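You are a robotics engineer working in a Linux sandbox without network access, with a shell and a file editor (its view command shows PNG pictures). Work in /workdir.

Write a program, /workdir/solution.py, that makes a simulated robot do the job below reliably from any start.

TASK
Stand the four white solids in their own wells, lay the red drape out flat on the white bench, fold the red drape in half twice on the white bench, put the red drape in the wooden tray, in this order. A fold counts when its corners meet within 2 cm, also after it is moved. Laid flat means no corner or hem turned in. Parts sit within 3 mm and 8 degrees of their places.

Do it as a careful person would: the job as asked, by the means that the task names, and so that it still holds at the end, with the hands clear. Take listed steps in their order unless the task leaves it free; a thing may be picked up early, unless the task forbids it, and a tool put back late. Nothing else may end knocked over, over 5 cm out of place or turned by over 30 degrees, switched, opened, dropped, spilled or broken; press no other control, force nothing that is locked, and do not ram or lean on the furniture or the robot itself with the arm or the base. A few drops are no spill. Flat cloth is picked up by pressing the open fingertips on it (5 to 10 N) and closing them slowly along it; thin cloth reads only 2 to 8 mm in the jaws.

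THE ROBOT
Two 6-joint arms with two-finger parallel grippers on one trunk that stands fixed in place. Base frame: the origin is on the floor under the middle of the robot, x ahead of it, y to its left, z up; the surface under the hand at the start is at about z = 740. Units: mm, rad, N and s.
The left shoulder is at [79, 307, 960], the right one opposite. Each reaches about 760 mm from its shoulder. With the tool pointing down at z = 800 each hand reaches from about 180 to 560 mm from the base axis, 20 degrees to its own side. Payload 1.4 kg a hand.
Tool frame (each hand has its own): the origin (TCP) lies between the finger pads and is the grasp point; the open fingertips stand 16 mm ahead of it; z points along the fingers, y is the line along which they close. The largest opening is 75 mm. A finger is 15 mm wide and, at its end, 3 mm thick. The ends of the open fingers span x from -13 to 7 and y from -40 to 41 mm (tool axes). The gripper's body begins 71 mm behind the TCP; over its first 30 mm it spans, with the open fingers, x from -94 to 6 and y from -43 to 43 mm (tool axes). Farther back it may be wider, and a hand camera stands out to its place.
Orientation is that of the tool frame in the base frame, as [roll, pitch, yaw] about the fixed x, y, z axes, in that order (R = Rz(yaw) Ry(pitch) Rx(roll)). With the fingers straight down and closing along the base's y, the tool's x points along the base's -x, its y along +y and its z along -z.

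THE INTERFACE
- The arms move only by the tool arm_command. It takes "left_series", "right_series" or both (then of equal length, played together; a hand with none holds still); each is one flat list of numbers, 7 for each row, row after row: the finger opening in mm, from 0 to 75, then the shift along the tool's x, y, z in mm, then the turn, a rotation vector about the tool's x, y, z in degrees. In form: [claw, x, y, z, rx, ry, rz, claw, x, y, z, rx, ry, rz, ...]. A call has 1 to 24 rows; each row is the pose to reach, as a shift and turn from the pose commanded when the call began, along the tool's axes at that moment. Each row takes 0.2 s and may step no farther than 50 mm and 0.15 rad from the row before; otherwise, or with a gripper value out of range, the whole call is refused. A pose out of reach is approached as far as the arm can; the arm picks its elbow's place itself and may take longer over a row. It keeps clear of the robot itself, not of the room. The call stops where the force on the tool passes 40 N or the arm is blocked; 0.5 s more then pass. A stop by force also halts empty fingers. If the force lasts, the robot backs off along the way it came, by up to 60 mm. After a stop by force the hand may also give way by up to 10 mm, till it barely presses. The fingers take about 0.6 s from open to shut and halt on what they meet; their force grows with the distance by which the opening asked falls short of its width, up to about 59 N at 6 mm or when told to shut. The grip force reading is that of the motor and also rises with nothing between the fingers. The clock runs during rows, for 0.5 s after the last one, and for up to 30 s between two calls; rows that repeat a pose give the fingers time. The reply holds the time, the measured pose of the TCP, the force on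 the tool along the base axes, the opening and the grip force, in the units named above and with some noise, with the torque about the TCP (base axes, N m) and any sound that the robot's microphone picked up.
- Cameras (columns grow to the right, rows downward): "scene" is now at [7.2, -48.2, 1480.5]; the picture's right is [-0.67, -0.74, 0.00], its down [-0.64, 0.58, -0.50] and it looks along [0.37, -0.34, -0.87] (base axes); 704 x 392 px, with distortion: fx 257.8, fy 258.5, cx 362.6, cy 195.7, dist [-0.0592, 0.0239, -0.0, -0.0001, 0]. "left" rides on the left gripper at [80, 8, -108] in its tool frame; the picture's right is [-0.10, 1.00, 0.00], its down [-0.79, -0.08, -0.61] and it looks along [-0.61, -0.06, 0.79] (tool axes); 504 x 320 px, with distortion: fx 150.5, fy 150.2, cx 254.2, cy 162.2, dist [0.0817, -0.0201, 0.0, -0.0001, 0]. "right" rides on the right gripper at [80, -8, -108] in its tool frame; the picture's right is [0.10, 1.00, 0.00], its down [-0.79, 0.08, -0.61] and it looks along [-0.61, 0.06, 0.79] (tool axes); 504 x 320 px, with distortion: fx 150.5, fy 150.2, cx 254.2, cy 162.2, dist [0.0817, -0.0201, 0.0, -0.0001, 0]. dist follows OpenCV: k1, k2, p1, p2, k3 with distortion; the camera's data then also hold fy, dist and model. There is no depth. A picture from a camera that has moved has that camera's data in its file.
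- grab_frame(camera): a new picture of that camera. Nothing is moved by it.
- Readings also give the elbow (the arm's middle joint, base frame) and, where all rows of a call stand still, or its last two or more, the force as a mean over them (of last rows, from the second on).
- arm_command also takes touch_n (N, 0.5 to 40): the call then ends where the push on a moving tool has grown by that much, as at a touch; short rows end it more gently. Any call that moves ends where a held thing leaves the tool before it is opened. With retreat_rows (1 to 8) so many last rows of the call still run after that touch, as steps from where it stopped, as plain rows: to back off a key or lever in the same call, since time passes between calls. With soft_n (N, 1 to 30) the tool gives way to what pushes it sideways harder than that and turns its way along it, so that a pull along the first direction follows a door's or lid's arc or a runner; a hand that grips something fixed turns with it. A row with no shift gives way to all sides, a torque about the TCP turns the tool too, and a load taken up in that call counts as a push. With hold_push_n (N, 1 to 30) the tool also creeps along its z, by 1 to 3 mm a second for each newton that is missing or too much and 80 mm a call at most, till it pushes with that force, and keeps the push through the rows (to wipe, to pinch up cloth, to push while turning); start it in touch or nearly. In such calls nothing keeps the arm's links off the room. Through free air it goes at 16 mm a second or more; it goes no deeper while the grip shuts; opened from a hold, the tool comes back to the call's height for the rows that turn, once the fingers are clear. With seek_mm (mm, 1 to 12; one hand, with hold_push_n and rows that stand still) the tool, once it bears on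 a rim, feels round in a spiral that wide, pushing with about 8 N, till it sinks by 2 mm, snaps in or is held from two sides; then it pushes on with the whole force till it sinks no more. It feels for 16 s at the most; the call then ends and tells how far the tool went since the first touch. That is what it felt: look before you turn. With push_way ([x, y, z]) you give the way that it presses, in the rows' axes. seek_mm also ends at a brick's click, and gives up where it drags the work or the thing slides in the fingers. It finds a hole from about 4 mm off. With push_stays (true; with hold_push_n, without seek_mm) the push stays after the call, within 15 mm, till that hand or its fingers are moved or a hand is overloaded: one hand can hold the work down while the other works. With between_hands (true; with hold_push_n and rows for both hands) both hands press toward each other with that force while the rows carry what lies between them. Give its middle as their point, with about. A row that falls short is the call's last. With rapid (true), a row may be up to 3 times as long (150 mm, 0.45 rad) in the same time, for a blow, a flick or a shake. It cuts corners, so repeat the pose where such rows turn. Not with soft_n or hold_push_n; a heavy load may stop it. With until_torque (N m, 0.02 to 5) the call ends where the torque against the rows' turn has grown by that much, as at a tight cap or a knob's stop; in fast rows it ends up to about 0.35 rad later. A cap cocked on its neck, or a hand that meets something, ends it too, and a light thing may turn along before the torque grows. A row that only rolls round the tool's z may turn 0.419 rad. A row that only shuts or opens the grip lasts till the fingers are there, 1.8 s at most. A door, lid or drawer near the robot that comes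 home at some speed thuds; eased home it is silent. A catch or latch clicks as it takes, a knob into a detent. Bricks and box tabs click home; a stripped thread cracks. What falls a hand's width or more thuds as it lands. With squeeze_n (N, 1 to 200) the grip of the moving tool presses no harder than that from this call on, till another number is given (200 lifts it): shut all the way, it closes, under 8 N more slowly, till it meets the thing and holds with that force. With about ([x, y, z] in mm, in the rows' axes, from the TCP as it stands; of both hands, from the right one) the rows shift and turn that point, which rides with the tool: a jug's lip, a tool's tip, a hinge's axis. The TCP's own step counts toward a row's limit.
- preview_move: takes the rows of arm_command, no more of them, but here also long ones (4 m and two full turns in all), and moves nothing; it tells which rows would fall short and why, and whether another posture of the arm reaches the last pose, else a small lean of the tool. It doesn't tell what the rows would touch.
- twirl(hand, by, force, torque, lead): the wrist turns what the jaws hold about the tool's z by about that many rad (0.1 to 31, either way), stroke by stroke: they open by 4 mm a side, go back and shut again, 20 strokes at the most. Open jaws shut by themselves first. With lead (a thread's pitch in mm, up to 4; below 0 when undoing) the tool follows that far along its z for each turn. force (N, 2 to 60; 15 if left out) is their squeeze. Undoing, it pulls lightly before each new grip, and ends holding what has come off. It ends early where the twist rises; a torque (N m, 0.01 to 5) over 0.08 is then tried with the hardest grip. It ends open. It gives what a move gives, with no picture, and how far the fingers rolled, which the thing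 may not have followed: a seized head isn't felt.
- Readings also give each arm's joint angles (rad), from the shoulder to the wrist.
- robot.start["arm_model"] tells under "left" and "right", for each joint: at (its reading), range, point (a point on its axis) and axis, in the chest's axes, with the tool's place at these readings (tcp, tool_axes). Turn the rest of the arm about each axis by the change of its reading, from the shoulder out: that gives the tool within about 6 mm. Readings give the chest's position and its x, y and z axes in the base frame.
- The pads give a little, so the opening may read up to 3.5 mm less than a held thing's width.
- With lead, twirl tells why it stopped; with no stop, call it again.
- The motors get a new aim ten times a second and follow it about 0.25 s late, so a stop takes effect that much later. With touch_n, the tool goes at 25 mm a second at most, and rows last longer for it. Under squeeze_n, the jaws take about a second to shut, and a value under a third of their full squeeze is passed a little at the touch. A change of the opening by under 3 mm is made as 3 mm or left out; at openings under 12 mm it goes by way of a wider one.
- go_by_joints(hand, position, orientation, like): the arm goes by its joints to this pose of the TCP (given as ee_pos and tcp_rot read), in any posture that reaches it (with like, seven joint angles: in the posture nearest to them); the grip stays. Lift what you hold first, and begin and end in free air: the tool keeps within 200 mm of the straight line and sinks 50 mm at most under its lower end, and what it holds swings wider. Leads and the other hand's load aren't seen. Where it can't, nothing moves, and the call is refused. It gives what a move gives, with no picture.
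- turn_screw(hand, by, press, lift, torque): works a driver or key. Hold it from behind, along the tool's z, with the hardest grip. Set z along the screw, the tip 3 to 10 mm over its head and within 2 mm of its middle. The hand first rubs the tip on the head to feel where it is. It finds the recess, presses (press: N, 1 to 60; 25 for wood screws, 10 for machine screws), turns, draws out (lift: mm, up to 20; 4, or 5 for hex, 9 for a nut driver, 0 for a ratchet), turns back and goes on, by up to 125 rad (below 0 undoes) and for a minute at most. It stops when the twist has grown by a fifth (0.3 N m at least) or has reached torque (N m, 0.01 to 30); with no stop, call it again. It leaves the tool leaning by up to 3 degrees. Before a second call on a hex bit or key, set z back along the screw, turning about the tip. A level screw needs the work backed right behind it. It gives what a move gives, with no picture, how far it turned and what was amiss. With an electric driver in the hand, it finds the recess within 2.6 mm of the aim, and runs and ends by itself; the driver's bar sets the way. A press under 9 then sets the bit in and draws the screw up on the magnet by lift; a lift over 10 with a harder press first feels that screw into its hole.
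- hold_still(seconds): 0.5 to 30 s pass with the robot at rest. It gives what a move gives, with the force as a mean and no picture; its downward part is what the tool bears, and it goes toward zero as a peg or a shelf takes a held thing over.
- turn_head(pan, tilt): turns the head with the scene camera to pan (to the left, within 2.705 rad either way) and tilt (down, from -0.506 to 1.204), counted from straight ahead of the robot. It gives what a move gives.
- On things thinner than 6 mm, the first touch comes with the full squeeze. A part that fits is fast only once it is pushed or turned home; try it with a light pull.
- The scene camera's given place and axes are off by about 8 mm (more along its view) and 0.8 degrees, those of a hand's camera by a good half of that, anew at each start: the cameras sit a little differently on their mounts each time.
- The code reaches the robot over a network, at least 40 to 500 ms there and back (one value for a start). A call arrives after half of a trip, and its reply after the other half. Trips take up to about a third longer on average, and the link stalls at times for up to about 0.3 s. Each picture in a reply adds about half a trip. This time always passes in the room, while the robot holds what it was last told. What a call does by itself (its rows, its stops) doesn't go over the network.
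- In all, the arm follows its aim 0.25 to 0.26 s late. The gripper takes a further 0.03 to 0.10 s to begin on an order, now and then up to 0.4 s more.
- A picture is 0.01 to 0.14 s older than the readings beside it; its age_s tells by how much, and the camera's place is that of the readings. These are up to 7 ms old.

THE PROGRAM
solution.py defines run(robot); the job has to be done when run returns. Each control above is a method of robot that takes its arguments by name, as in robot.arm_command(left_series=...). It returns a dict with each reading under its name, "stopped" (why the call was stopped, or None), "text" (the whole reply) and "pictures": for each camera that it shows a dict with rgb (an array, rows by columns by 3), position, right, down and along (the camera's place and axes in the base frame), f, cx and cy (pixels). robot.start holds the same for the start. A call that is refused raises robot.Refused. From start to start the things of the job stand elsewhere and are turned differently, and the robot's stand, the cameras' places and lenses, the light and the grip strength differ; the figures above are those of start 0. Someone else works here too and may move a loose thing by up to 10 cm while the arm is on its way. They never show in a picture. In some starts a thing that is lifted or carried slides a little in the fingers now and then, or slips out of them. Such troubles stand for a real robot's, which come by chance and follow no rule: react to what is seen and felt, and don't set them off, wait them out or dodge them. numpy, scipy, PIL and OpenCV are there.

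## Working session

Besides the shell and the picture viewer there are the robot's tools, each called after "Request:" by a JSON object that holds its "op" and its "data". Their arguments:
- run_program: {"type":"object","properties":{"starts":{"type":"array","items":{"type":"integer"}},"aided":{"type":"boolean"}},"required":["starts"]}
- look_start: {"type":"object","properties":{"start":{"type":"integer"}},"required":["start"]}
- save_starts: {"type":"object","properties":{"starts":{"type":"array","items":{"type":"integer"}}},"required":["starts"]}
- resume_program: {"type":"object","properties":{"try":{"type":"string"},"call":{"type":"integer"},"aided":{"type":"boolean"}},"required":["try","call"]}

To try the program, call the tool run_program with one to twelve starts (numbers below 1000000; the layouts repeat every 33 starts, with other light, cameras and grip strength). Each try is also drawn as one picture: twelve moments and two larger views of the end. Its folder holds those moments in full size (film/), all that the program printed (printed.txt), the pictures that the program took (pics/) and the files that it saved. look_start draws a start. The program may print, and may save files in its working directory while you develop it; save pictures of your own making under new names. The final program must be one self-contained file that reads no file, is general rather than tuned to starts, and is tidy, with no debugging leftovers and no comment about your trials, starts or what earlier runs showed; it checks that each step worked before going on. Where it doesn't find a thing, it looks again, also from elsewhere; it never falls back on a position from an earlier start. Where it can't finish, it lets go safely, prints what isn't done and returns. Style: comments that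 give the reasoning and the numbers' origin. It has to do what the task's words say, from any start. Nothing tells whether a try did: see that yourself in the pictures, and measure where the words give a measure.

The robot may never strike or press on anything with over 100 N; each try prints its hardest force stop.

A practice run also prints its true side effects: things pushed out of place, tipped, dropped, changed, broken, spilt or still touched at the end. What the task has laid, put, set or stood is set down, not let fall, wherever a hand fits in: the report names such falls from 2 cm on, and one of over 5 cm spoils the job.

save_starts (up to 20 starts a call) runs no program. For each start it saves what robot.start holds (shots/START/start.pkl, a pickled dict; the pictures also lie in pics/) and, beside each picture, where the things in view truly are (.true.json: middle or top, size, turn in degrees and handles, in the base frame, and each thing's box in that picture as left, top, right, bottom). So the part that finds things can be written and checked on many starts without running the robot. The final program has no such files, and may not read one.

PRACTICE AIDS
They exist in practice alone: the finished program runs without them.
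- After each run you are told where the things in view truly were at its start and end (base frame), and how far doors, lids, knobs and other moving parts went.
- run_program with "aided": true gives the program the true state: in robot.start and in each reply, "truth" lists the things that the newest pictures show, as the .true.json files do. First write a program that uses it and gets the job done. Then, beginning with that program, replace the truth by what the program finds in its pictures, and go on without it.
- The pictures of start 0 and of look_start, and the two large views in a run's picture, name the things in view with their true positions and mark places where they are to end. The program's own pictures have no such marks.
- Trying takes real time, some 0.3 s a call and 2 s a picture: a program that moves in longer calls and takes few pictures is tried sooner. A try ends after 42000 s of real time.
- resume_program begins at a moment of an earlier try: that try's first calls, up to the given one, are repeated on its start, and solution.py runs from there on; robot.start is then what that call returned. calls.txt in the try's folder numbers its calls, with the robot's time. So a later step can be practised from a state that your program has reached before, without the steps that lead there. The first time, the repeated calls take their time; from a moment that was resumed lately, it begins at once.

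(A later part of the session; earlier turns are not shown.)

```bash
cd /workdir; ls; wc -l src/*
```

```text
old
pics
runs
shots
solution.py
src
start0
tools
v
    79 src/00_head.py
   124 src/10_kin.py
   311 src/20_motion.py
   150 src/30_view.py
   189 src/35_body.py
   117 src/40_calib.py
   164 src/45_find_solids.py
   288 src/50_cell.py
   314 src/60_solids.py
    91 src/65_room.py
   153 src/70_see_drape.py
   502 src/75_hands.py
   185 src/80_spread.py
   142 src/85_fold.py
   119 src/88_stow.py
    83 src/90_job.py
   100 src/x_dev.py
     8 src/x_drape.py
     7 src/x_full.py
    19 src/x_job.py
     6 src/x_run.py
  3151 total
```

```bash
cd /workdir; cat src/80_spread.py
```

```text
# ------------------------------------------------------- spreading the drape

ROUNDS = 45  # of laying and stroking together
BLUNT = 10.0  # blur alone rounds a corner off by up to so much
CORNER = 0.3
HANG = DRAPE - 28          # how much of the drape hangs from a pinched edge
PLEATED_HANG = DRAPE - 64  # and from a pleated hem


def near_hem(sheet):
    """The left and the right end of the side of a prism that faces the robot."""
    return sheet.place(sheet.corners[1:3])


def is_whole(quad):
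    """The cloth is springy, so whatever is turned in takes 20 mm or more from the outline."""
    return quad.outline.area > 0.945 * DRAPE ** 2 and quad.lengths.min() > DRAPE - 22 and quad.blunt.max() < BLUNT


def is_flat(quad):
    return is_whole(quad) and quad.waves.max() < 14 and abs(quad.out[0] @ quad.out[1] + quad.out[2] @ quad.out[3]) < 0.15


def is_hem(quad, side):
    return abs(quad.lengths[side] - DRAPE) < 45 and quad.waves[side] < 25


class Spreading:
    """The second step: from a heap to a flat square.

    Two tips of the outline are lifted, pulled apart and drawn over the bench, till a whole
    hem trails out. Then the drape is lifted by that hem and laid again.
    """

    def __init__(self, hands):
        self.cell, self.hands, self.site = hands.cell, hands, None
        self.by_hem = 0      # how often on end it has been laid by a hem
        self.last_held = []  # where the hands let go
        self.missed = []     # where they have got no hold since then
        self.stroked = []    # and the corners over which they have stroked

    def run(self):
        cell, hands = self.cell, self.hands
        for _ in range(ROUNDS):
            view, site = cell.glance(), self.site
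            self.site = clear_site(cell, site)
            quad = Quad(Outline(view if self.site is site else cell.glance()), self.site.yaw)
            drape("spread"); keep(cell, site=(self.site.p, self.site.R), by_hem=self.by_hem); show(quad.outline.view, [], "spread", [quad.outline.points])  # dev
            try:
                if self.smooth(quad):
                    continue
                if is_flat(quad):
                    return
                grips, turn, by_hem = self.choose(quad)
                self.missed += [grip.pinch.inner for grip in grips]
                self.take(grips, quad.outline)
                self.stroked, self.by_hem = [], by_hem * (self.by_hem + 1)
                self.lay(turn, by_hem) if len(grips) == 2 else self.trail(*grips)
                self.missed = []
            except Failed as trouble:
                print(f"Taking the drape anew: {trouble}.")
                hands.give_up(self.site)
        raise Failed("the drape would not lie flat")

    def smooth(self, quad):
        """Stroke along the near or the far hem over a corner that is turned in; tells whether that was done.

        A stroke off the line of the threads would pull the square askew.
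        """
        for side, corner in ((1, 1), (1, 2), (3, 3), (3, 0))[:4 if quad.outline.area > 0.88 * DRAPE ** 2 else 2]:
            blunt, way = max(quad.blunt[corner], BLUNT), unit(quad.corners[corner] - quad.middles[side])
            if (is_hem(quad, side) and corner not in self.stroked and blunt < 45
                    and (blunt > BLUNT or quad.lengths[side] < DRAPE - 14)):
                self.stroked.append(corner)
                p = quad.corners[corner] - (6 + 0.6 * blunt) * quad.out[side]
                if self.hands.stroke(quad.outline, p - (45 + 1.5 * blunt) * way, p + 10 * way):
                    return True
        return False

    def promise(self, tip):
        """A factor that makes a tip the less worth trying, the more often it has been tried in vain."""
        return 0.3 ** sum(norm(tip.p - p) < 60 for p in self.missed)

    def pairs(self, outline):
        """Pairs of tips, anticlockwise, by how likely they are to be the ends of one hem."""
        pairs = []
        for a, b in itertools.permutations(outline.tips(), 2):
            span, way = norm(b.p - a.p), unit(b.p - a.p)
            edge = outline.run(a.index, (b.index - a.index) % len(outline.points) * OUTLINE_STEP)
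            bulge = np.cross(edge - a.p, way)[:, 2]
            straight = 1 / (1 + (bulge.max() / 20) ** 2 + (bulge.min() / 40) ** 2)
            merit = (a.cornerness + 0.2) * (b.cornerness + 0.2) * straight * min(span / DRAPE, 2 - span / DRAPE) ** 2
            # The same grips would only give the same shape again.
            if self.last_held and cdist([a.p, b.p], self.last_held).min(1).max() < 70:
                merit *= 0.1 + 0.5 * a.cornerness * b.cornerness
            merit *= self.promise(a) * self.promise(b)
            if span > 170 and len(edge) < 0.55 * len(outline.points):
                pairs.append((merit * self.cell.chance.uniform(0.7, 1), a, b))
        return sorted(pairs, key=first, reverse=True)

    def turn(self, left, right):
        """The turn that lines two places up with the site."""
        return wrap(self.site.yaw + np.pi / 2 - heading(left - right))

    def tip_grips(self, left, right, across):
        return self.hands.pair(*((corner_pleats if CORNER < tip.cornerness else tip_pinches)(tip.p, tip.hems, across)
                                 for tip in (left, right)))

    def choose(self, quad):
        """The grips for the next lay, the turn that lines them up with the site, and whether they hold a hem."""
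        for grips, turn, by_hem in self.choices(quad):
            if grips and abs(turn) < 1.9:
                return grips, turn, by_hem
        raise Failed("no part of the drape is within reach")

    def choices(self, quad):
        hands, outline, pairs = self.hands, quad.outline, self.pairs(quad.outline)[:12]
        if outline.area < 0.38 * DRAPE ** 2 and len(self.missed) < 4 and not self.last_held:
            # A gathered square keeps its hems round the outside, so the heap's front is about one hem.
            back, leftward = self.cell.bench.R.T[:2]
            a, b = outline.end(leftward - back), outline.end(-leftward - 0.2 * back)
            a.cornerness, b.cornerness = 1.0, 0.0
            yield self.tip_grips(a, b, back), self.turn(a.p, b.p), False
        if self.by_hem < 1 + 2 * is_whole(quad):
            for _, a, b in pairs:
                if abs(norm(b.p - a.p) - DRAPE) < 25 and min(a.cornerness, b.cornerness) * self.promise(a) > 0.02:
                    yield hands.hem_pair((a.p, b.p), near_hem(self.site)), self.turn(a.p, b.p), True
        if is_hem(quad, 1) and outline.area > 0.6 * DRAPE ** 2 and len(self.missed) < 6:
            # Turning the drape over brings up what is tucked under; it is held clear of its corners for that.
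            ends = outline.points[cdist(quad.corners[1:3] - 100 * quad.out[1], outline.points).argmin(1)]
            yield hands.pair(*zip(middle_pleats(*ends))), self.turn(*ends), False
        best = 0.0, None, 0.0
        for merit, a, b in pairs:
            across = np.cross(UP, unit(b.p - a.p))
            for left, right in ((a, b), (b, a)):
                turn = self.turn(left.p, right.p)
                grips = merit > best[0] and abs(turn) < 1.9 and self.tip_grips(left, right, across)
                if grips:
                    # Fingers that close along the lifted edge curl the hems beside it.
                    share = np.prod([0.3 + 0.7 * (grip.pinch.way @ across) ** 4 for grip in grips])
                    print("  pair %.3f %.2f" % (merit, share), [(t.p[:2].round().tolist(), round(float(t.cornerness), 2), is_corner(t.p)) for t in (left, right)])  # dev
                    best = max(best, (merit * share * (1 - 0.15 * turn ** 2), grips, turn), key=first)
        yield *best[1:], False
        for tip in sorted(outline.tips(), reverse=True,
                          key=lambda tip: self.promise(tip) * (tip.cornerness + self.cell.chance.uniform(0, 0.5))):
            yield hands.grips(self.cell.nearest_arm(tip.p), tip_pinches(tip.p, tip.hems, np.zeros(3)))[:1], 0.0, False

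    def take(self, grips, outline):
        """Pinch; a hand that gets nothing tries again farther in, as a raised tip looks farther out than it is."""
        hands = self.hands
        hands.approach(grips, outline)
        hands.pinch(grips)
        for grip in grips:
            if grip.arm.width < EMPTY:
                deeper = type(grip.pinch)(grip.pinch.inner + 15 * grip.pinch.way, grip.pinch.way)
                hands.pinch([Grip(grip.arm, deeper, grip.yaw, grip.lean)])
                if grip.arm.width < EMPTY:
                    raise Moved("the fingers got no cloth")

    def lay(self, turn, pleated):
        """Lift the drape clear, pull it taut and draw it over the bench.

        A pleated hem is drawn toward the robot, so that it lands with the same face up. Anything
        else is drawn away, so that the free corners come to lie near, where they are easy to pleat.
        """
        cell, hands, site = self.cell, self.hands, self.site
        hang, span = PLEATED_HANG if pleated else HANG, norm(fingertips(cell.left.pose) - fingertips(cell.right.pose))
        hands.raise_both(120, rest=0)
        hands.carry(hands.abreast(site, span, (40 if pleated else -40, hang + 45)), rz(turn), step=35)
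        span = hands.stretch(560)
        hands.carry(hands.abreast(site, span, (200 if pleated else -190, hang + 22)), rest=6)
        if pleated:
            keep(cell, site=(site.p, site.R), span=span, held=[((g.pinch.inner, g.pinch.way), g.yaw, g.lean, hands.bearing[a], hands.tilt[a], hands.landed[a]) for a, g in hands.held.items()])  # dev
            hands.set_down(near_hem(site), span, (hang - 47, hang - 20))
        else:
            hands.carry(hands.abreast(site, min(span, DRAPE), (-130, hang - 20), (115, 45), (130, 25)), step=28)
            hands.release(site.R[:, 0])
        self.last_held = [at_height(fingertips(arm.goal), BENCH_Z) for arm in cell.arms]

    def trail(self, grip):
        """With one hand, string the drape out across the site, where both hands get at it."""
        side, self.last_held = -SIDE[grip.arm.hand], []
        way = self.site.place(np.array([[0, -60 * side, HANG], [0, 170 * side, 20]]))
        self.hands.carry({grip.arm: [fingertips(grip.arm.goal) + 200 * UP, *way]}, step=20)
        self.hands.release(side * self.site.R[:, 1])
```

```bash
cd /workdir; cat src/75_hands.py
```

```text
# -------------------------------------------------------- handling the drape

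FINGERTIP = np.array([0.0, 0.0, TIP])
TIP_HALF = 7.0  # half the length of a fingertip's end
PRESS = 7.0  # N
TAUT, APART, PICS, TILT = 14, 12, 0, 0
LANDING = (18, 48), (16, 38), (28, 14), (30, 8)
EMPTY = 0.6  # shut fingers read 0 mm, with one layer between them 1.4 mm or more


class Pinch:
    """Where the two fingertips come down: the inner one on the cloth, where it stays, and the
    outer one on the bench beside it, from where it shoves the edge against the other."""

    span = 58.0
    tipped = 0.033  # rad; the outer finger stands 2 mm lower, so that no edge gets under it
    drift = 0.5     # the share of the span by which the hand moves as it shuts
    rise = 0.0      # the height of the point midway between the fingertips

    def __init__(self, inner, way, merit=0.0):
        self.inner, self.way, self.merit = at_height(inner, BENCH_Z), way, merit
        self.p, self.outer = self.inner - self.span / 2 * way, self.inner - self.span * way
        self.yaw = heading(way) + np.pi / 2


class Pleat(Pinch):
    """A pinch with both fingertips on the cloth.

    The cloth keeps the crease of a pinch, so that an edge stays turned in after it.
    A pleat, though, can be drawn flat again by the fingers that made it.
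    """

    span, tipped = 64.0, 0.0
    margin = 16.0  # from the hems to the outer fingertip, which may land 8 mm off
    depth = span + margin


class DrawnPleat(Pleat):
    """The fingers open wider than they began, to draw the pleat taut."""

    span = 74.0


class ShortPleat(Pleat):
    """For a corner of which little lies bare."""

    span, depth = 52.0, 66.0


class MiddlePleat(Pleat):
    """A pleat that both fingers gather alike, so that its ridge forms midway."""

    span, drift = 50.0, 0.0


class Scoop(Pinch):
    """Slanted fingers, of which the outer one slides under an edge that stands up, 2 mm over the bench."""

    span, tipped = 40.0, 0.55
    rise = 2 + span / 2 * np.sin(tipped)


class Pin(Pleat):
    """Fingertips side by side on the folded drape in the tray."""

    span, rise = 20.0, 7.0


class PartedPin(Pin):
    """The inner one has stayed, and the outer one has stroked away from it."""

    span = 74.0


class Dab(Pinch):
    """Shut fingertips that only press on the cloth."""

    span, tipped = 0.0, 0.0


class Spread(Dab):
    """Open fingertips that only press on the cloth."""

    span = 74.0


class Pat(Dab):
    """Fingertips that press on a corner side by side."""

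    span = 22.0


def hem_pleats(left, right):
    """Pleats at both ends of a hem, as seen from outside the cloth."""
    along = unit(right - left)
    inward = np.cross(UP, along)
    return [Pleat(end + Pleat.margin * way + Pleat.depth * inward, inward) for end, way in ((left, along), (right, -along))]


def middle_pleats(left, right, margins=(Pleat.margin, Pleat.margin), kind=MiddlePleat):
    """Pleats at both ends of a line along which the drape is to be lifted."""
    along = unit(right - left)
    away = np.cross(UP, along)
    return [kind(end + margin * way + kind.span / 2 * away, away)
            for end, way, margin in zip((left, right), (along, -along), margins)]


SKEWS = np.radians(np.arange(-45, 46, 15))
BITE = 30.0


def tip_pinches(point, hems, across):
    """Ways to pinch a tip of the cloth; it hangs best from fingers that close across the lifted edge."""
    middle = unit(hems[0] + hems[1])
    # From here on the cloth is wide enough for a fingertip that is a few millimetres off.
    base = point + min(14 / norm(np.cross(middle, hems[0])), 30) * middle
    return [Pinch(base + BITE * way, way, 0.2 * way @ across) for way in (rz(skew) @ middle for skew in SKEWS)]


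def corner_pleats(point, hems, across):
    """Ways to pleat a true corner, so far from its tip that the cloth's weight opens the crease again."""
    lifted, side = sorted(hems, key=lambda hem: hem @ across)
    outer = point + Pleat.margin * lifted + (ShortPleat.depth - ShortPleat.span) * side
    return [ShortPleat(outer + ShortPleat.span * way, way, way @ side - 0.6)
            for way in (unit(side + share * lifted) for share in (0.0, 0.25, 0.55, 1.0))]


class Grip:
    """A way for an arm to stand on a pinch."""

    def __init__(self, arm, pinch, yaw, lean):
        self.arm, self.pinch, self.yaw, self.lean = arm, pinch, yaw, lean
        self.R = turn_matrix(pinch.tipped * np.cross(pinch.way, UP)) @ tool_turn(yaw, lean)
        self.facing = np.sign(self.R[:, 1] @ pinch.way)  # which of the fingers is the inner one
        self.merit = pinch.merit - 0.3 * lean ** 2
        self.q = arm.joints(*self.pose())

    def pose(self, height=0.0, shut=False):
        """The tool's pose with the lowest corners of its fingertips so high over the bench."""
        lowest = FINGERTIP - [TIP_HALF * np.clip(8 * self.R[2, 0], -1, 1), 0, 0]
        middle = self.pinch.p + shut * self.pinch.drift * self.pinch.span * self.pinch.way - self.R @ FINGERTIP
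        return at_height(middle, BENCH_Z + self.pinch.rise + height - self.R[2] @ lowest), self.R


def resampled(points, count):
    """So many points at even steps along a broken line, its first point left out."""
    return spread_over(points, count, np.cumsum(np.append(0, norm(np.diff(points, axis=0)) + 1e-6)))


def give_way(wishes, tilts, obstacles=()):
    """Tilt hands about their fingertips ({arm: (place, turn)}) no more than reach, obstacles and each other demand.

    The search begins at tilts, a rotation vector for each hand. Gives the new
    tilts, the joint angles by hand, and by how much the worst margin falls short.
    """
    def poses(x):
        turns = [turn_matrix(tilt) @ R for tilt, (_, R) in zip(x.reshape(-1, 3), wishes.values())]
        return {arm: (tip - R @ FINGERTIP, R) for R, (arm, (tip, _)) in zip(turns, wishes.items())}

    def joints(x):
        return {arm.hand: arm.joints(*pose) for arm, pose in poses(x).items()}

    def lacks(x):
        margins = [arm.leeways(*pose) - 0.1 for arm, pose in poses(x).items()]
        for p, R in poses(x).values():
            balls = OPEN_HAND[BEHIND_FINGERS]
            margins += [[(thing.gap(p + balls[:, :3] @ R.T) - balls[:, 3] - 12).min() / 100] for thing in obstacles]
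        if len(wishes) == 2:
            margins.append([(arms_gap(**joints(x)) - ARMS_APART) / 150])
        return np.maximum(-np.concatenate(margins), 0)

    def residuals(x):
        # A twist about the vertical wrinkles the cloth more than a tilt does.
        return np.concatenate([x * np.tile([1, 1, 1.5], len(wishes)), 0.7 * (x - tilts), 15 * lacks(x)])

    if tilts.any() or lacks(tilts).any():
        tilts = least_squares(lambda x: residuals(x - 1), tilts + 1, diff_step=2e-3, ftol=1e-2, xtol=1e-3,
                              x_scale=0.1, max_nfev=25).x.round(3) - 1
    return tilts, joints(tilts), lacks(tilts).max()


def openings(grips):
    return {grip.arm: grip.pinch.span for grip in grips}


def fingertips(pose):
    return pose[0] + pose[1] @ FINGERTIP


class Hands:
    """Pinching, carrying and releasing cloth."""

    def __init__(self, cell):
        self.cell = cell
        self.held = {}     # the grip of each arm that holds cloth
        self.bearing = {}  # the turn that is wished for its hand
        self.tilt = {}     # and how that has given way
        self.landed = {}   # where its inner finger truly came down

    def obstacles(self, tray):
        """What the hands must keep clear of; of the tray, only its walls."""
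        walls = [TRAY_WALL.at(tray.place(136 * level(side)), tray.R @ rz(side)) for side in np.arange(4) * np.pi / 2]
        return walls + [thing for thing in self.cell.obstacles(but=SHEET) if thing is not self.cell.tray]

    def grips(self, arm, pinches, tray=None):
        """The grips of an arm on any of the pinches that are within its reach, the best first."""
        grips, obstacles, balls = [], self.obstacles(tray or self.cell.tray), hand_balls(pinches[0].span)
        balls = balls[balls[:, 2] < 0]  # the fingertips are meant to touch the bench
        pinches = [pinch for pinch in pinches if min(
            thing.gap(np.linspace(pinch.outer, pinch.inner, 4) + 6 * UP).min() for thing in obstacles) > 15]
        for pinch, flip in itertools.product(pinches, (0, np.pi)):
            azimuth = heading(pinch.p - arm.shoulder)
            for lean in LEANS:
                grip = Grip(arm, pinch, azimuth + wrap(pinch.yaw + flip - azimuth), lean)
                ease = self.cell.ease(arm, *grip.pose(), balls, obstacles)
                grip.merit += min(ease, 0.45) - 0.03 * abs(grip.yaw - azimuth)
                grips += [grip] * bool(ease > 0.05)
        return sorted(grips, key=lambda grip: -grip.merit)

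    def pair(self, for_left, for_right, suits=bool, tray=None):
        """The best grips of both hands, on their choices of pinches, that keep the arms apart, or None."""
        lefts = list(filter(suits, self.grips(self.cell.left, for_left, tray)))
        pairs = itertools.product(lefts, lefts and filter(suits, self.grips(self.cell.right, for_right, tray)))
        for pair in sorted(pairs, key=lambda pair: -pair[0].merit - pair[1].merit)[:8000]:
            if (arms_gap(pair[0].q, pair[1].q) > ARMS_APART
                    and arms_gap(*(grip.arm.joints(*grip.pose(LIFT)) for grip in pair)) > ARMS_APART):
                return pair
        return None

    def hem_pair(self, ends, goals):
        """Grips on the ends of a hem with which it can be set down again at goals, or None."""
        landings = {(arm, grip.facing) for arm, pleat in zip(self.cell.arms, hem_pleats(*goals))
                    for grip in self.grips(arm, [pleat])}
        return self.pair(*zip(hem_pleats(*ends)), lambda grip: (grip.arm, grip.facing) in landings)

    def hover(self, grips):
        self.cell.travel_all({grip.arm: grip.pose(LIFT) for grip in grips}, claw=openings(grips), rest=0)
        self.cell.play({grip.arm: grip.arm.line(*grip.pose(40), 20) for grip in grips})

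    def approach(self, grips, outline):
        """Bring the hands over their pinches, and see that the drape still lies as in outline."""
        cell = self.cell
        self.hover(grips)
        shares = [outline.agreement(cell.look(grip.arm), grip.pinch.p) for grip in grips]
        for grip, share in zip(grips, shares): print("   agreement %.2f" % share, grip.arm.hand, grip.pinch.inner[:2], np.degrees([grip.yaw, grip.lean]).round(), "%.2f" % grip.merit, type(grip.pinch).__name__)  # dev
        if min(shares) < 0.75:
            # Glare can hide the cloth's colour from a hand's camera, so the head has the last word.
            view = cell.glance()
            if min(outline.agreement(view, grip.pinch.p) for grip in grips) < 0.88:
                raise Moved("the drape no longer lies where it was seen")
            self.hover(grips)

    def press(self, grips, force):
        """Set the fingertips down and press them on."""
        cell, arms = self.cell, [grip.arm for grip in grips]
        cell.play({grip.arm: grip.arm.line(*grip.pose(30), 20, rows=3) for grip in grips}, claw=openings(grips))
        cell.settle(arms, tries=2)
        cell.play({grip.arm: grip.arm.line(*grip.pose(8), 6) for grip in grips}, rest=0)
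        if any(arm.pose[0][2] > arm.goal[0][2] + 13 for arm in arms):
            raise Moved("a finger has landed on something")
        if grips[0].pinch.drift == 0: print("   hover", *[arm.pose[0] - arm.goal[0] for arm in arms])  # dev
        cell.play({grip.arm: grip.arm.line(*grip.pose(), rows=4) for grip in grips}, push=-force * UP)
        for grip in grips:
            self.bearing[grip.arm], self.tilt[grip.arm] = grip.R, np.zeros(3)

    def press_exactly(self, grips, force):
        """Press, and step again till the fingertips stand right along the line on which they close."""
        self.press(grips, force)
        aims = {grip: grip.pose()[0] for grip in grips}
        for _ in range(4):
            misses = {grip: (grip.pinch.p - fingertips(grip.arm.pose)) @ grip.pinch.way for grip in grips}
            print("   misses", np.array(list(misses.values())))  # dev
            off = [grip for grip in grips if abs(misses[grip]) > 3.5]
            if not off:
                return
            for grip in off:
                aims[grip] += 0.6 * misses[grip] * grip.pinch.way
            self.cell.play({grip.arm: grip.arm.line(grip.arm.goal[0] + 14 * UP, rows=2) for grip in off}, rest=0)
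            self.cell.play({grip.arm: grip.arm.line(aims[grip] + 8 * UP, rows=2) for grip in off}, rest=0)
            self.cell.play({grip.arm: grip.arm.line(aims[grip], rows=4) for grip in off}, push=-force * UP)

    def pinch(self, grips, rows=10):
        """Press the open fingertips down, close them slowly and lift them a little."""
        cell, arms = self.cell, [grip.arm for grip in grips]
        self.press(grips, PRESS)
        for arm in arms: print("   pressed", arm.hand, arm.pose[0] - arm.goal[0], arm.force)  # dev
        for grip in grips:
            self.held[grip.arm] = grip
            self.landed[grip.arm] = at_height(fingertips(grip.arm.pose) + grip.pinch.inner - grip.pinch.p, BENCH_Z)
        cell.play({grip.arm: grip.arm.line(*grip.pose(shut=True), rows=rows) for grip in grips},
                  push=-PRESS * UP, claw=0.0)
        for arm in arms: print("   shut", arm.hand, arm.pose[0] - arm.goal[0], arm.force)  # dev
        cell.play({grip.arm: grip.arm.line(*grip.pose(15, shut=True), 7) for grip in grips})
        print("   widths", [arm.width for arm in arms], "call", SPY[0].calls)  # dev

    def scoop(self, grips, far):
        """Set the fingers down, advance them so far and shut them."""
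        cell, arms = self.cell, [grip.arm for grip in grips]
        cell.play({grip.arm: grip.arm.line(*grip.pose(25), 20, rows=2) for grip in grips}, claw=openings(grips))
        cell.settle(arms, tries=2)
        cell.play({grip.arm: grip.arm.line(*grip.pose(), 6) for grip in grips}, rest=0)
        cell.play({grip.arm: grip.arm.line(grip.arm.goal[0] + far * grip.pinch.way, step=6) for grip in grips})
        print("   scoop", *[g.arm.pose[0] - g.arm.goal[0] for g in grips]); trace(cell, "under", look=cell.right)  # dev
        cell.stay(arms, 6, claw=0.0)
        for grip in grips:
            self.held[grip.arm], self.bearing[grip.arm], self.tilt[grip.arm] = grip, grip.R, np.zeros(3)
        if any(arm.width < EMPTY for arm in arms):
            raise Moved("the fingers got no cloth")

    def take(self, grips, outline):
        self.approach(grips, outline)
        self.pinch(grips)
        if any(grip.arm.width < EMPTY for grip in grips):
            raise Moved("the fingers got no cloth")

    def carry(self, ways, turn=np.eye(3), step=25.0, **options):
        """Take the fingertips along broken lines ({arm: points}) while the hands turn by a matrix, or by one each.

        Cloth doesn't mind a twist, so the hands give way as far as the arms need it.
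        """
        lines = [[fingertips(arm.goal), *points] for arm, points in ways.items()]
        vectors = {arm: turn_vector(turn[arm] if isinstance(turn, dict) else turn) for arm in ways}
        count = int(max(*150 * norm(list(vectors.values())),
                        *(norm(np.diff(line, axis=0)).sum() for line in lines)) / step) + 1
        tilts, rows = np.concatenate([self.tilt[arm] for arm in ways]), []
        worst = 0  # dev
        for t, *places in zip(np.arange(1, count + 1) / count, *(resampled(line, count) for line in lines)):
            near = [thing for thing in self.cell.obstacles(but=SHEET) if thing.gap(np.array(places)).min() < 180]
            tilts, joints, lack = give_way({arm: (p, turn_matrix(t * vectors[arm]) @ self.bearing[arm])
                                            for arm, p in zip(ways, places)}, tilts, near)
            worst = max(worst, lack)  # dev
            if lack > 0.2:
                print("   lack %.2f" % lack, places, np.degrees(tilts).round())  # dev
                raise Failed("the hands cannot carry the drape that way")
            rows.append(joints)
        if worst > 0.02 or abs(tilts).max() > 0.5: print("   lack %.2f" % worst, np.degrees(tilts).round())  # dev
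        for arm, tilt in zip(ways, tilts.reshape(-1, 3)):
            self.tilt[arm], self.bearing[arm] = tilt, turn_matrix(vectors[arm]) @ self.bearing[arm]
        self.cell.play({arm: [row[arm.hand] for row in rows] for arm in ways}, **options)
        if any(arm.claw == 0 and arm.width < EMPTY for arm in self.held):
            raise Failed("the drape has slipped from the fingers")

    def slide_plan(self, start, end, turn):
        """The best grips at both ends of a slide, during which the hand turns."""
        plans = []
        for arm, way in itertools.product(self.cell.arms, np.arange(4) * np.pi / 4):
            ends = [self.grips(arm, [Spread(p + Spread.span / 2 * level(yaw), level(yaw))])
                    for p, yaw in ((start, way), (end, way + turn))]
            plans += [(a.merit + b.merit, a, b) for a, b in itertools.product(*ends) if abs(b.yaw - a.yaw - turn) < 1]
        if not plans:
            raise Failed("no hand can slide the folded drape there")
        return max(plans, key=first)[1:]

    def slide(self, outline, start, end, turn):
        """Press two spread fingertips on the folded drape and take it along the bench."""
        start, end = self.slide_plan(start, end, turn)
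        self.approach([start], outline)
        self.press([start], 4)
        count = int(max(norm(end.pinch.p - start.pinch.p) / 12, abs(end.yaw - start.yaw) / 0.08)) + 2
        knots = spread_over([(grip.yaw, grip.lean, *grip.pinch.p) for grip in (start, end)], count)
        rows = [Grip(start.arm, Dab(p, level(yaw + np.pi / 2)), yaw, lean).q for yaw, lean, *p in knots]
        self.cell.play({start.arm: rows}, push=-3 * UP)
        print("   slid", start.arm.pose[0] - start.arm.goal[0], start.arm.force, np.degrees(turn_vector(start.arm.pose[1] @ start.arm.goal[1].T)))  # dev
        self.cell.move(start.arm, start.arm.goal[0] + LIFT * UP, step=12, rest=0)

    def pat(self, corners, out):
        """Press the creases out of corners ({arm: (place, way along the hem)}), working outward to the hem."""
        grips = [grip for arm, (p, along) in corners.items()
                 for grip in self.grips(arm, [Pat(p - 60 * out + (7 + Pat.span) * along, along)])[:1]]
        if grips:
            self.hover(grips)
            self.cell.play({grip.arm: grip.arm.line(*grip.pose(12), 10) for grip in grips})
            self.cell.settle([grip.arm for grip in grips], tries=2)
            # The arms are so soft that aiming 7 mm into the bench presses with about 4 N.
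            steps = [far * out + z * UP for far in (20, 36, 52) for z in (12, 4, -7, -7, 4, 12)] + [52 * out + 40 * UP]
            self.cell.play({grip.arm: [grip.arm.joints(grip.pose()[0] + step, grip.R) for step in steps] for grip in grips})
            for grip in grips: show(self.cell.look(grip.arm), [], "patted")  # dev
            self.cell.play({grip.arm: grip.arm.line(*grip.pose(LIFT)) for grip in grips}, rest=0)

    def raise_both(self, height, rest=2):
        self.carry({arm: [fingertips(arm.goal) + height * UP] for arm in self.cell.arms}, step=16, rest=rest)

    def stroke(self, outline, start, end):
        """Hold the drape down with one hand and stroke over it with the other; tells whether they reach."""
        cell, way = self.cell, unit(end - start)

        def combs(places):
            return [Dab(p, rz(skew) @ way, -0.1 * abs(skew)) for p in places for skew in SKEWS]

        def kind(grip):
            return grip.pinch.yaw, grip.facing, grip.lean

        holds = combs(start - np.outer((180, 220, 260), way))
        for arm, other in itertools.permutations(sorted(cell.arms, key=lambda arm: norm(end - arm.shoulder))):
            kinds, choices = set(map(kind, self.grips(arm, combs([end])))), {arm: combs([start]), other: holds}
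            grips = holds and kinds and self.pair(choices[cell.left], choices[cell.right],
                                                  lambda grip: grip.arm is other or kind(grip) in kinds)
            if grips:
                self.approach(grips, outline)
                self.press(grips, 1.5)
                cell.stay([other], 2, push=-9 * UP, rest=1)
                self.carry({arm: [fingertips(arm.goal) + end - start]}, step=10, push=-1.5 * UP)
                print("   stroked", *[(a.pose[0] - a.goal[0], a.force) for a in (arm, other)])  # dev
                self.carry({arm: [fingertips(arm.goal) + 25 * UP]}, rest=0)
                self.raise_both(LIFT, rest=0)
                return True
        return False

    def abreast(self, frame, span, *stations):
        """Ways for both hands, span apart, through stations (x, z) of a frame."""
        return {arm: [frame.place(np.array([x, side * span / 2, z])) for x, z in stations]
                for arm, side in zip(self.cell.arms, (1, -1))}

    def set_down(self, ends, span, station):
        """Lay the ends of a pleated hem at these places, coming through a station (so far short, so high).

        The hands land backward, which splays the hem out ahead of them. Then the
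        fingertips are pressed down and opened as they go on, which draws the pleats out.
        """
        cell, along = self.cell, unit(ends[0] - ends[1])

        def short(grip, by, height):
            p, R = grip.pose(height, shut=True)
            return p + by * grip.pinch.way, R

        ends = np.mean(ends, 0) + np.outer((1, -1), ((span + TAUT) / 2 + Pleat.margin) * along)
        grips = self.pair(*([DrawnPleat(pleat.inner, pleat.way)] for pleat in hem_pleats(*ends)),
                          lambda grip: grip.facing == self.held[grip.arm].facing)
        if not grips:
            raise Failed("the hem cannot be set down there")
        frame = SHEET.at(ends.mean(0), rz(heading(along) - np.pi / 2))  # dev
        self.carry({grip.arm: [grip.pinch.inner + by * grip.pinch.way + z * UP for by, z in (station, LANDING[0])]
                    for grip in grips}, tilted(grips[0].pinch.way, TILT), step=20, rest=0)
        if PICS: trace(cell, "high", frame, cell.left)  # dev
        self.carry({grip.arm: [grip.pinch.inner + by * grip.pinch.way + z * UP for by, z in LANDING[1:-1]]
                    for grip in grips}, step=10, rest=0)
        if PICS: trace(cell, "low", frame, cell.left)  # dev
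        cell.play({grip.arm: grip.arm.line(*short(grip, *LANDING[-1]), 20, rows=2) for grip in grips}, rest=0)
        cell.play({grip.arm: grip.arm.line(*short(grip, LANDING[-1][0], 0), rows=3) for grip in grips}, push=-5 * UP)
        if PICS: trace(cell, "set", frame, cell.left)  # dev
        print("   set", *[g.arm.pose[0] - g.arm.goal[0] for g in grips], np.degrees([g.lean for g in grips]))  # dev
        cell.play({grip.arm: grip.arm.line(grip.pose()[0], rows=12) for grip in grips}, push=-4 * UP, claw=DrawnPleat.span)
        if PICS: trace(cell, "open", frame, cell.left)  # dev
        print("   opened", *[g.arm.pose[0] - g.arm.goal[0] for g in grips])  # dev
        cell.play({grip.arm: grip.arm.line(grip.pose()[0] + side * APART * along, step=4)
                   for grip, side in zip(grips, (1, -1))}, push=-4 * UP)
        cell.play({grip.arm: grip.arm.line(grip.arm.goal[0] + LIFT * UP, step=15) for grip in grips}, rest=0)
        self.held = {}

    def release(self, toward, opening=50.0, comb=()):
        """Open toward one side only, so that the finger that bears on the cloth doesn't drag it, and rise.

        The pinched hem stands up between the fingers and would topple back. To comb it flat,
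        the fingertips first pass points that are given from where they are, with heights over the bench.
        """
        opened, ways, middle = {}, {}, np.mean([arm.goal[0] for arm in self.held], 0)
        for arm in self.held:
            p, R = arm.goal
            out = opening / 2 * R[:, 1] * np.sign(R[:, 1] @ (toward + 0.5 * unit(p - middle)))
            opened[arm] = [fingertips(arm.goal) + out + 2 * max(0.0, -out[2]) * UP]
            foot = at_height(opened[arm][0], BENCH_Z + abs(out[2]) + TIP_HALF * abs(R[2, 0]))
            ways[arm] = opened[arm] + [foot + point for point in comb]
        self.carry(opened, step=6, claw=opening)
        self.carry({arm: way + [way[-1] + LIFT * UP] for arm, way in ways.items()}, step=10 if len(comb) else 20)
        self.held = {}

    def give_up(self, site):
        """After a mishap: lower what is still held onto the site, and get the hands clear."""
        cell = self.cell
        self.held = {arm: grip for arm, grip in self.held.items() if arm.claw == 0 and arm.width > EMPTY}
        idle = [arm for arm in cell.arms if arm not in self.held]
        try:
            if idle:
                cell.let_go(idle, Pinch.span)
                cell.park(idle)
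            if self.held:
                tips = {arm: fingertips(arm.goal) for arm in self.held}
                middle = np.mean(list(tips.values()), 0)
                # Cloth that hangs is drawn out over the site; cloth that lies is left there.
                way = [at_height(middle, BENCH_Z + 20)]
                if middle[2] > CLEAR_Z:
                    way = site.place(np.array([[-60, 0, middle[2] - BENCH_Z], [130, 0, 20]]))
                self.carry({arm: tip - middle + np.array(way) for arm, tip in tips.items()}, step=20)
                self.release(site.R[:, 0])
        except Failed as trouble:
            print(f"Letting go where the hands are: {trouble}.")
            for arm in cell.arms:
                arm.claw = Pinch.span
            cell.back_off(cell.arms)
            self.held = {}

    def stretch(self, most):
        """Draw the hands apart till the cloth between them is taut; gives their distance."""
        left, right = arms = self.cell.arms
        while True:
            ends = [fingertips(arm.goal) for arm in arms]
            asked, span = norm(ends[0] - ends[1]), norm(fingertips(left.pose) - fingertips(right.pose))
            if asked - span > 14 or asked > most:
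                print("   stretch %.0f %.0f" % (asked, span))  # dev
                return span
            out = 12 * unit(ends[0] - ends[1])
            self.carry({left: [ends[0] + out], right: [ends[1] - out]})
```

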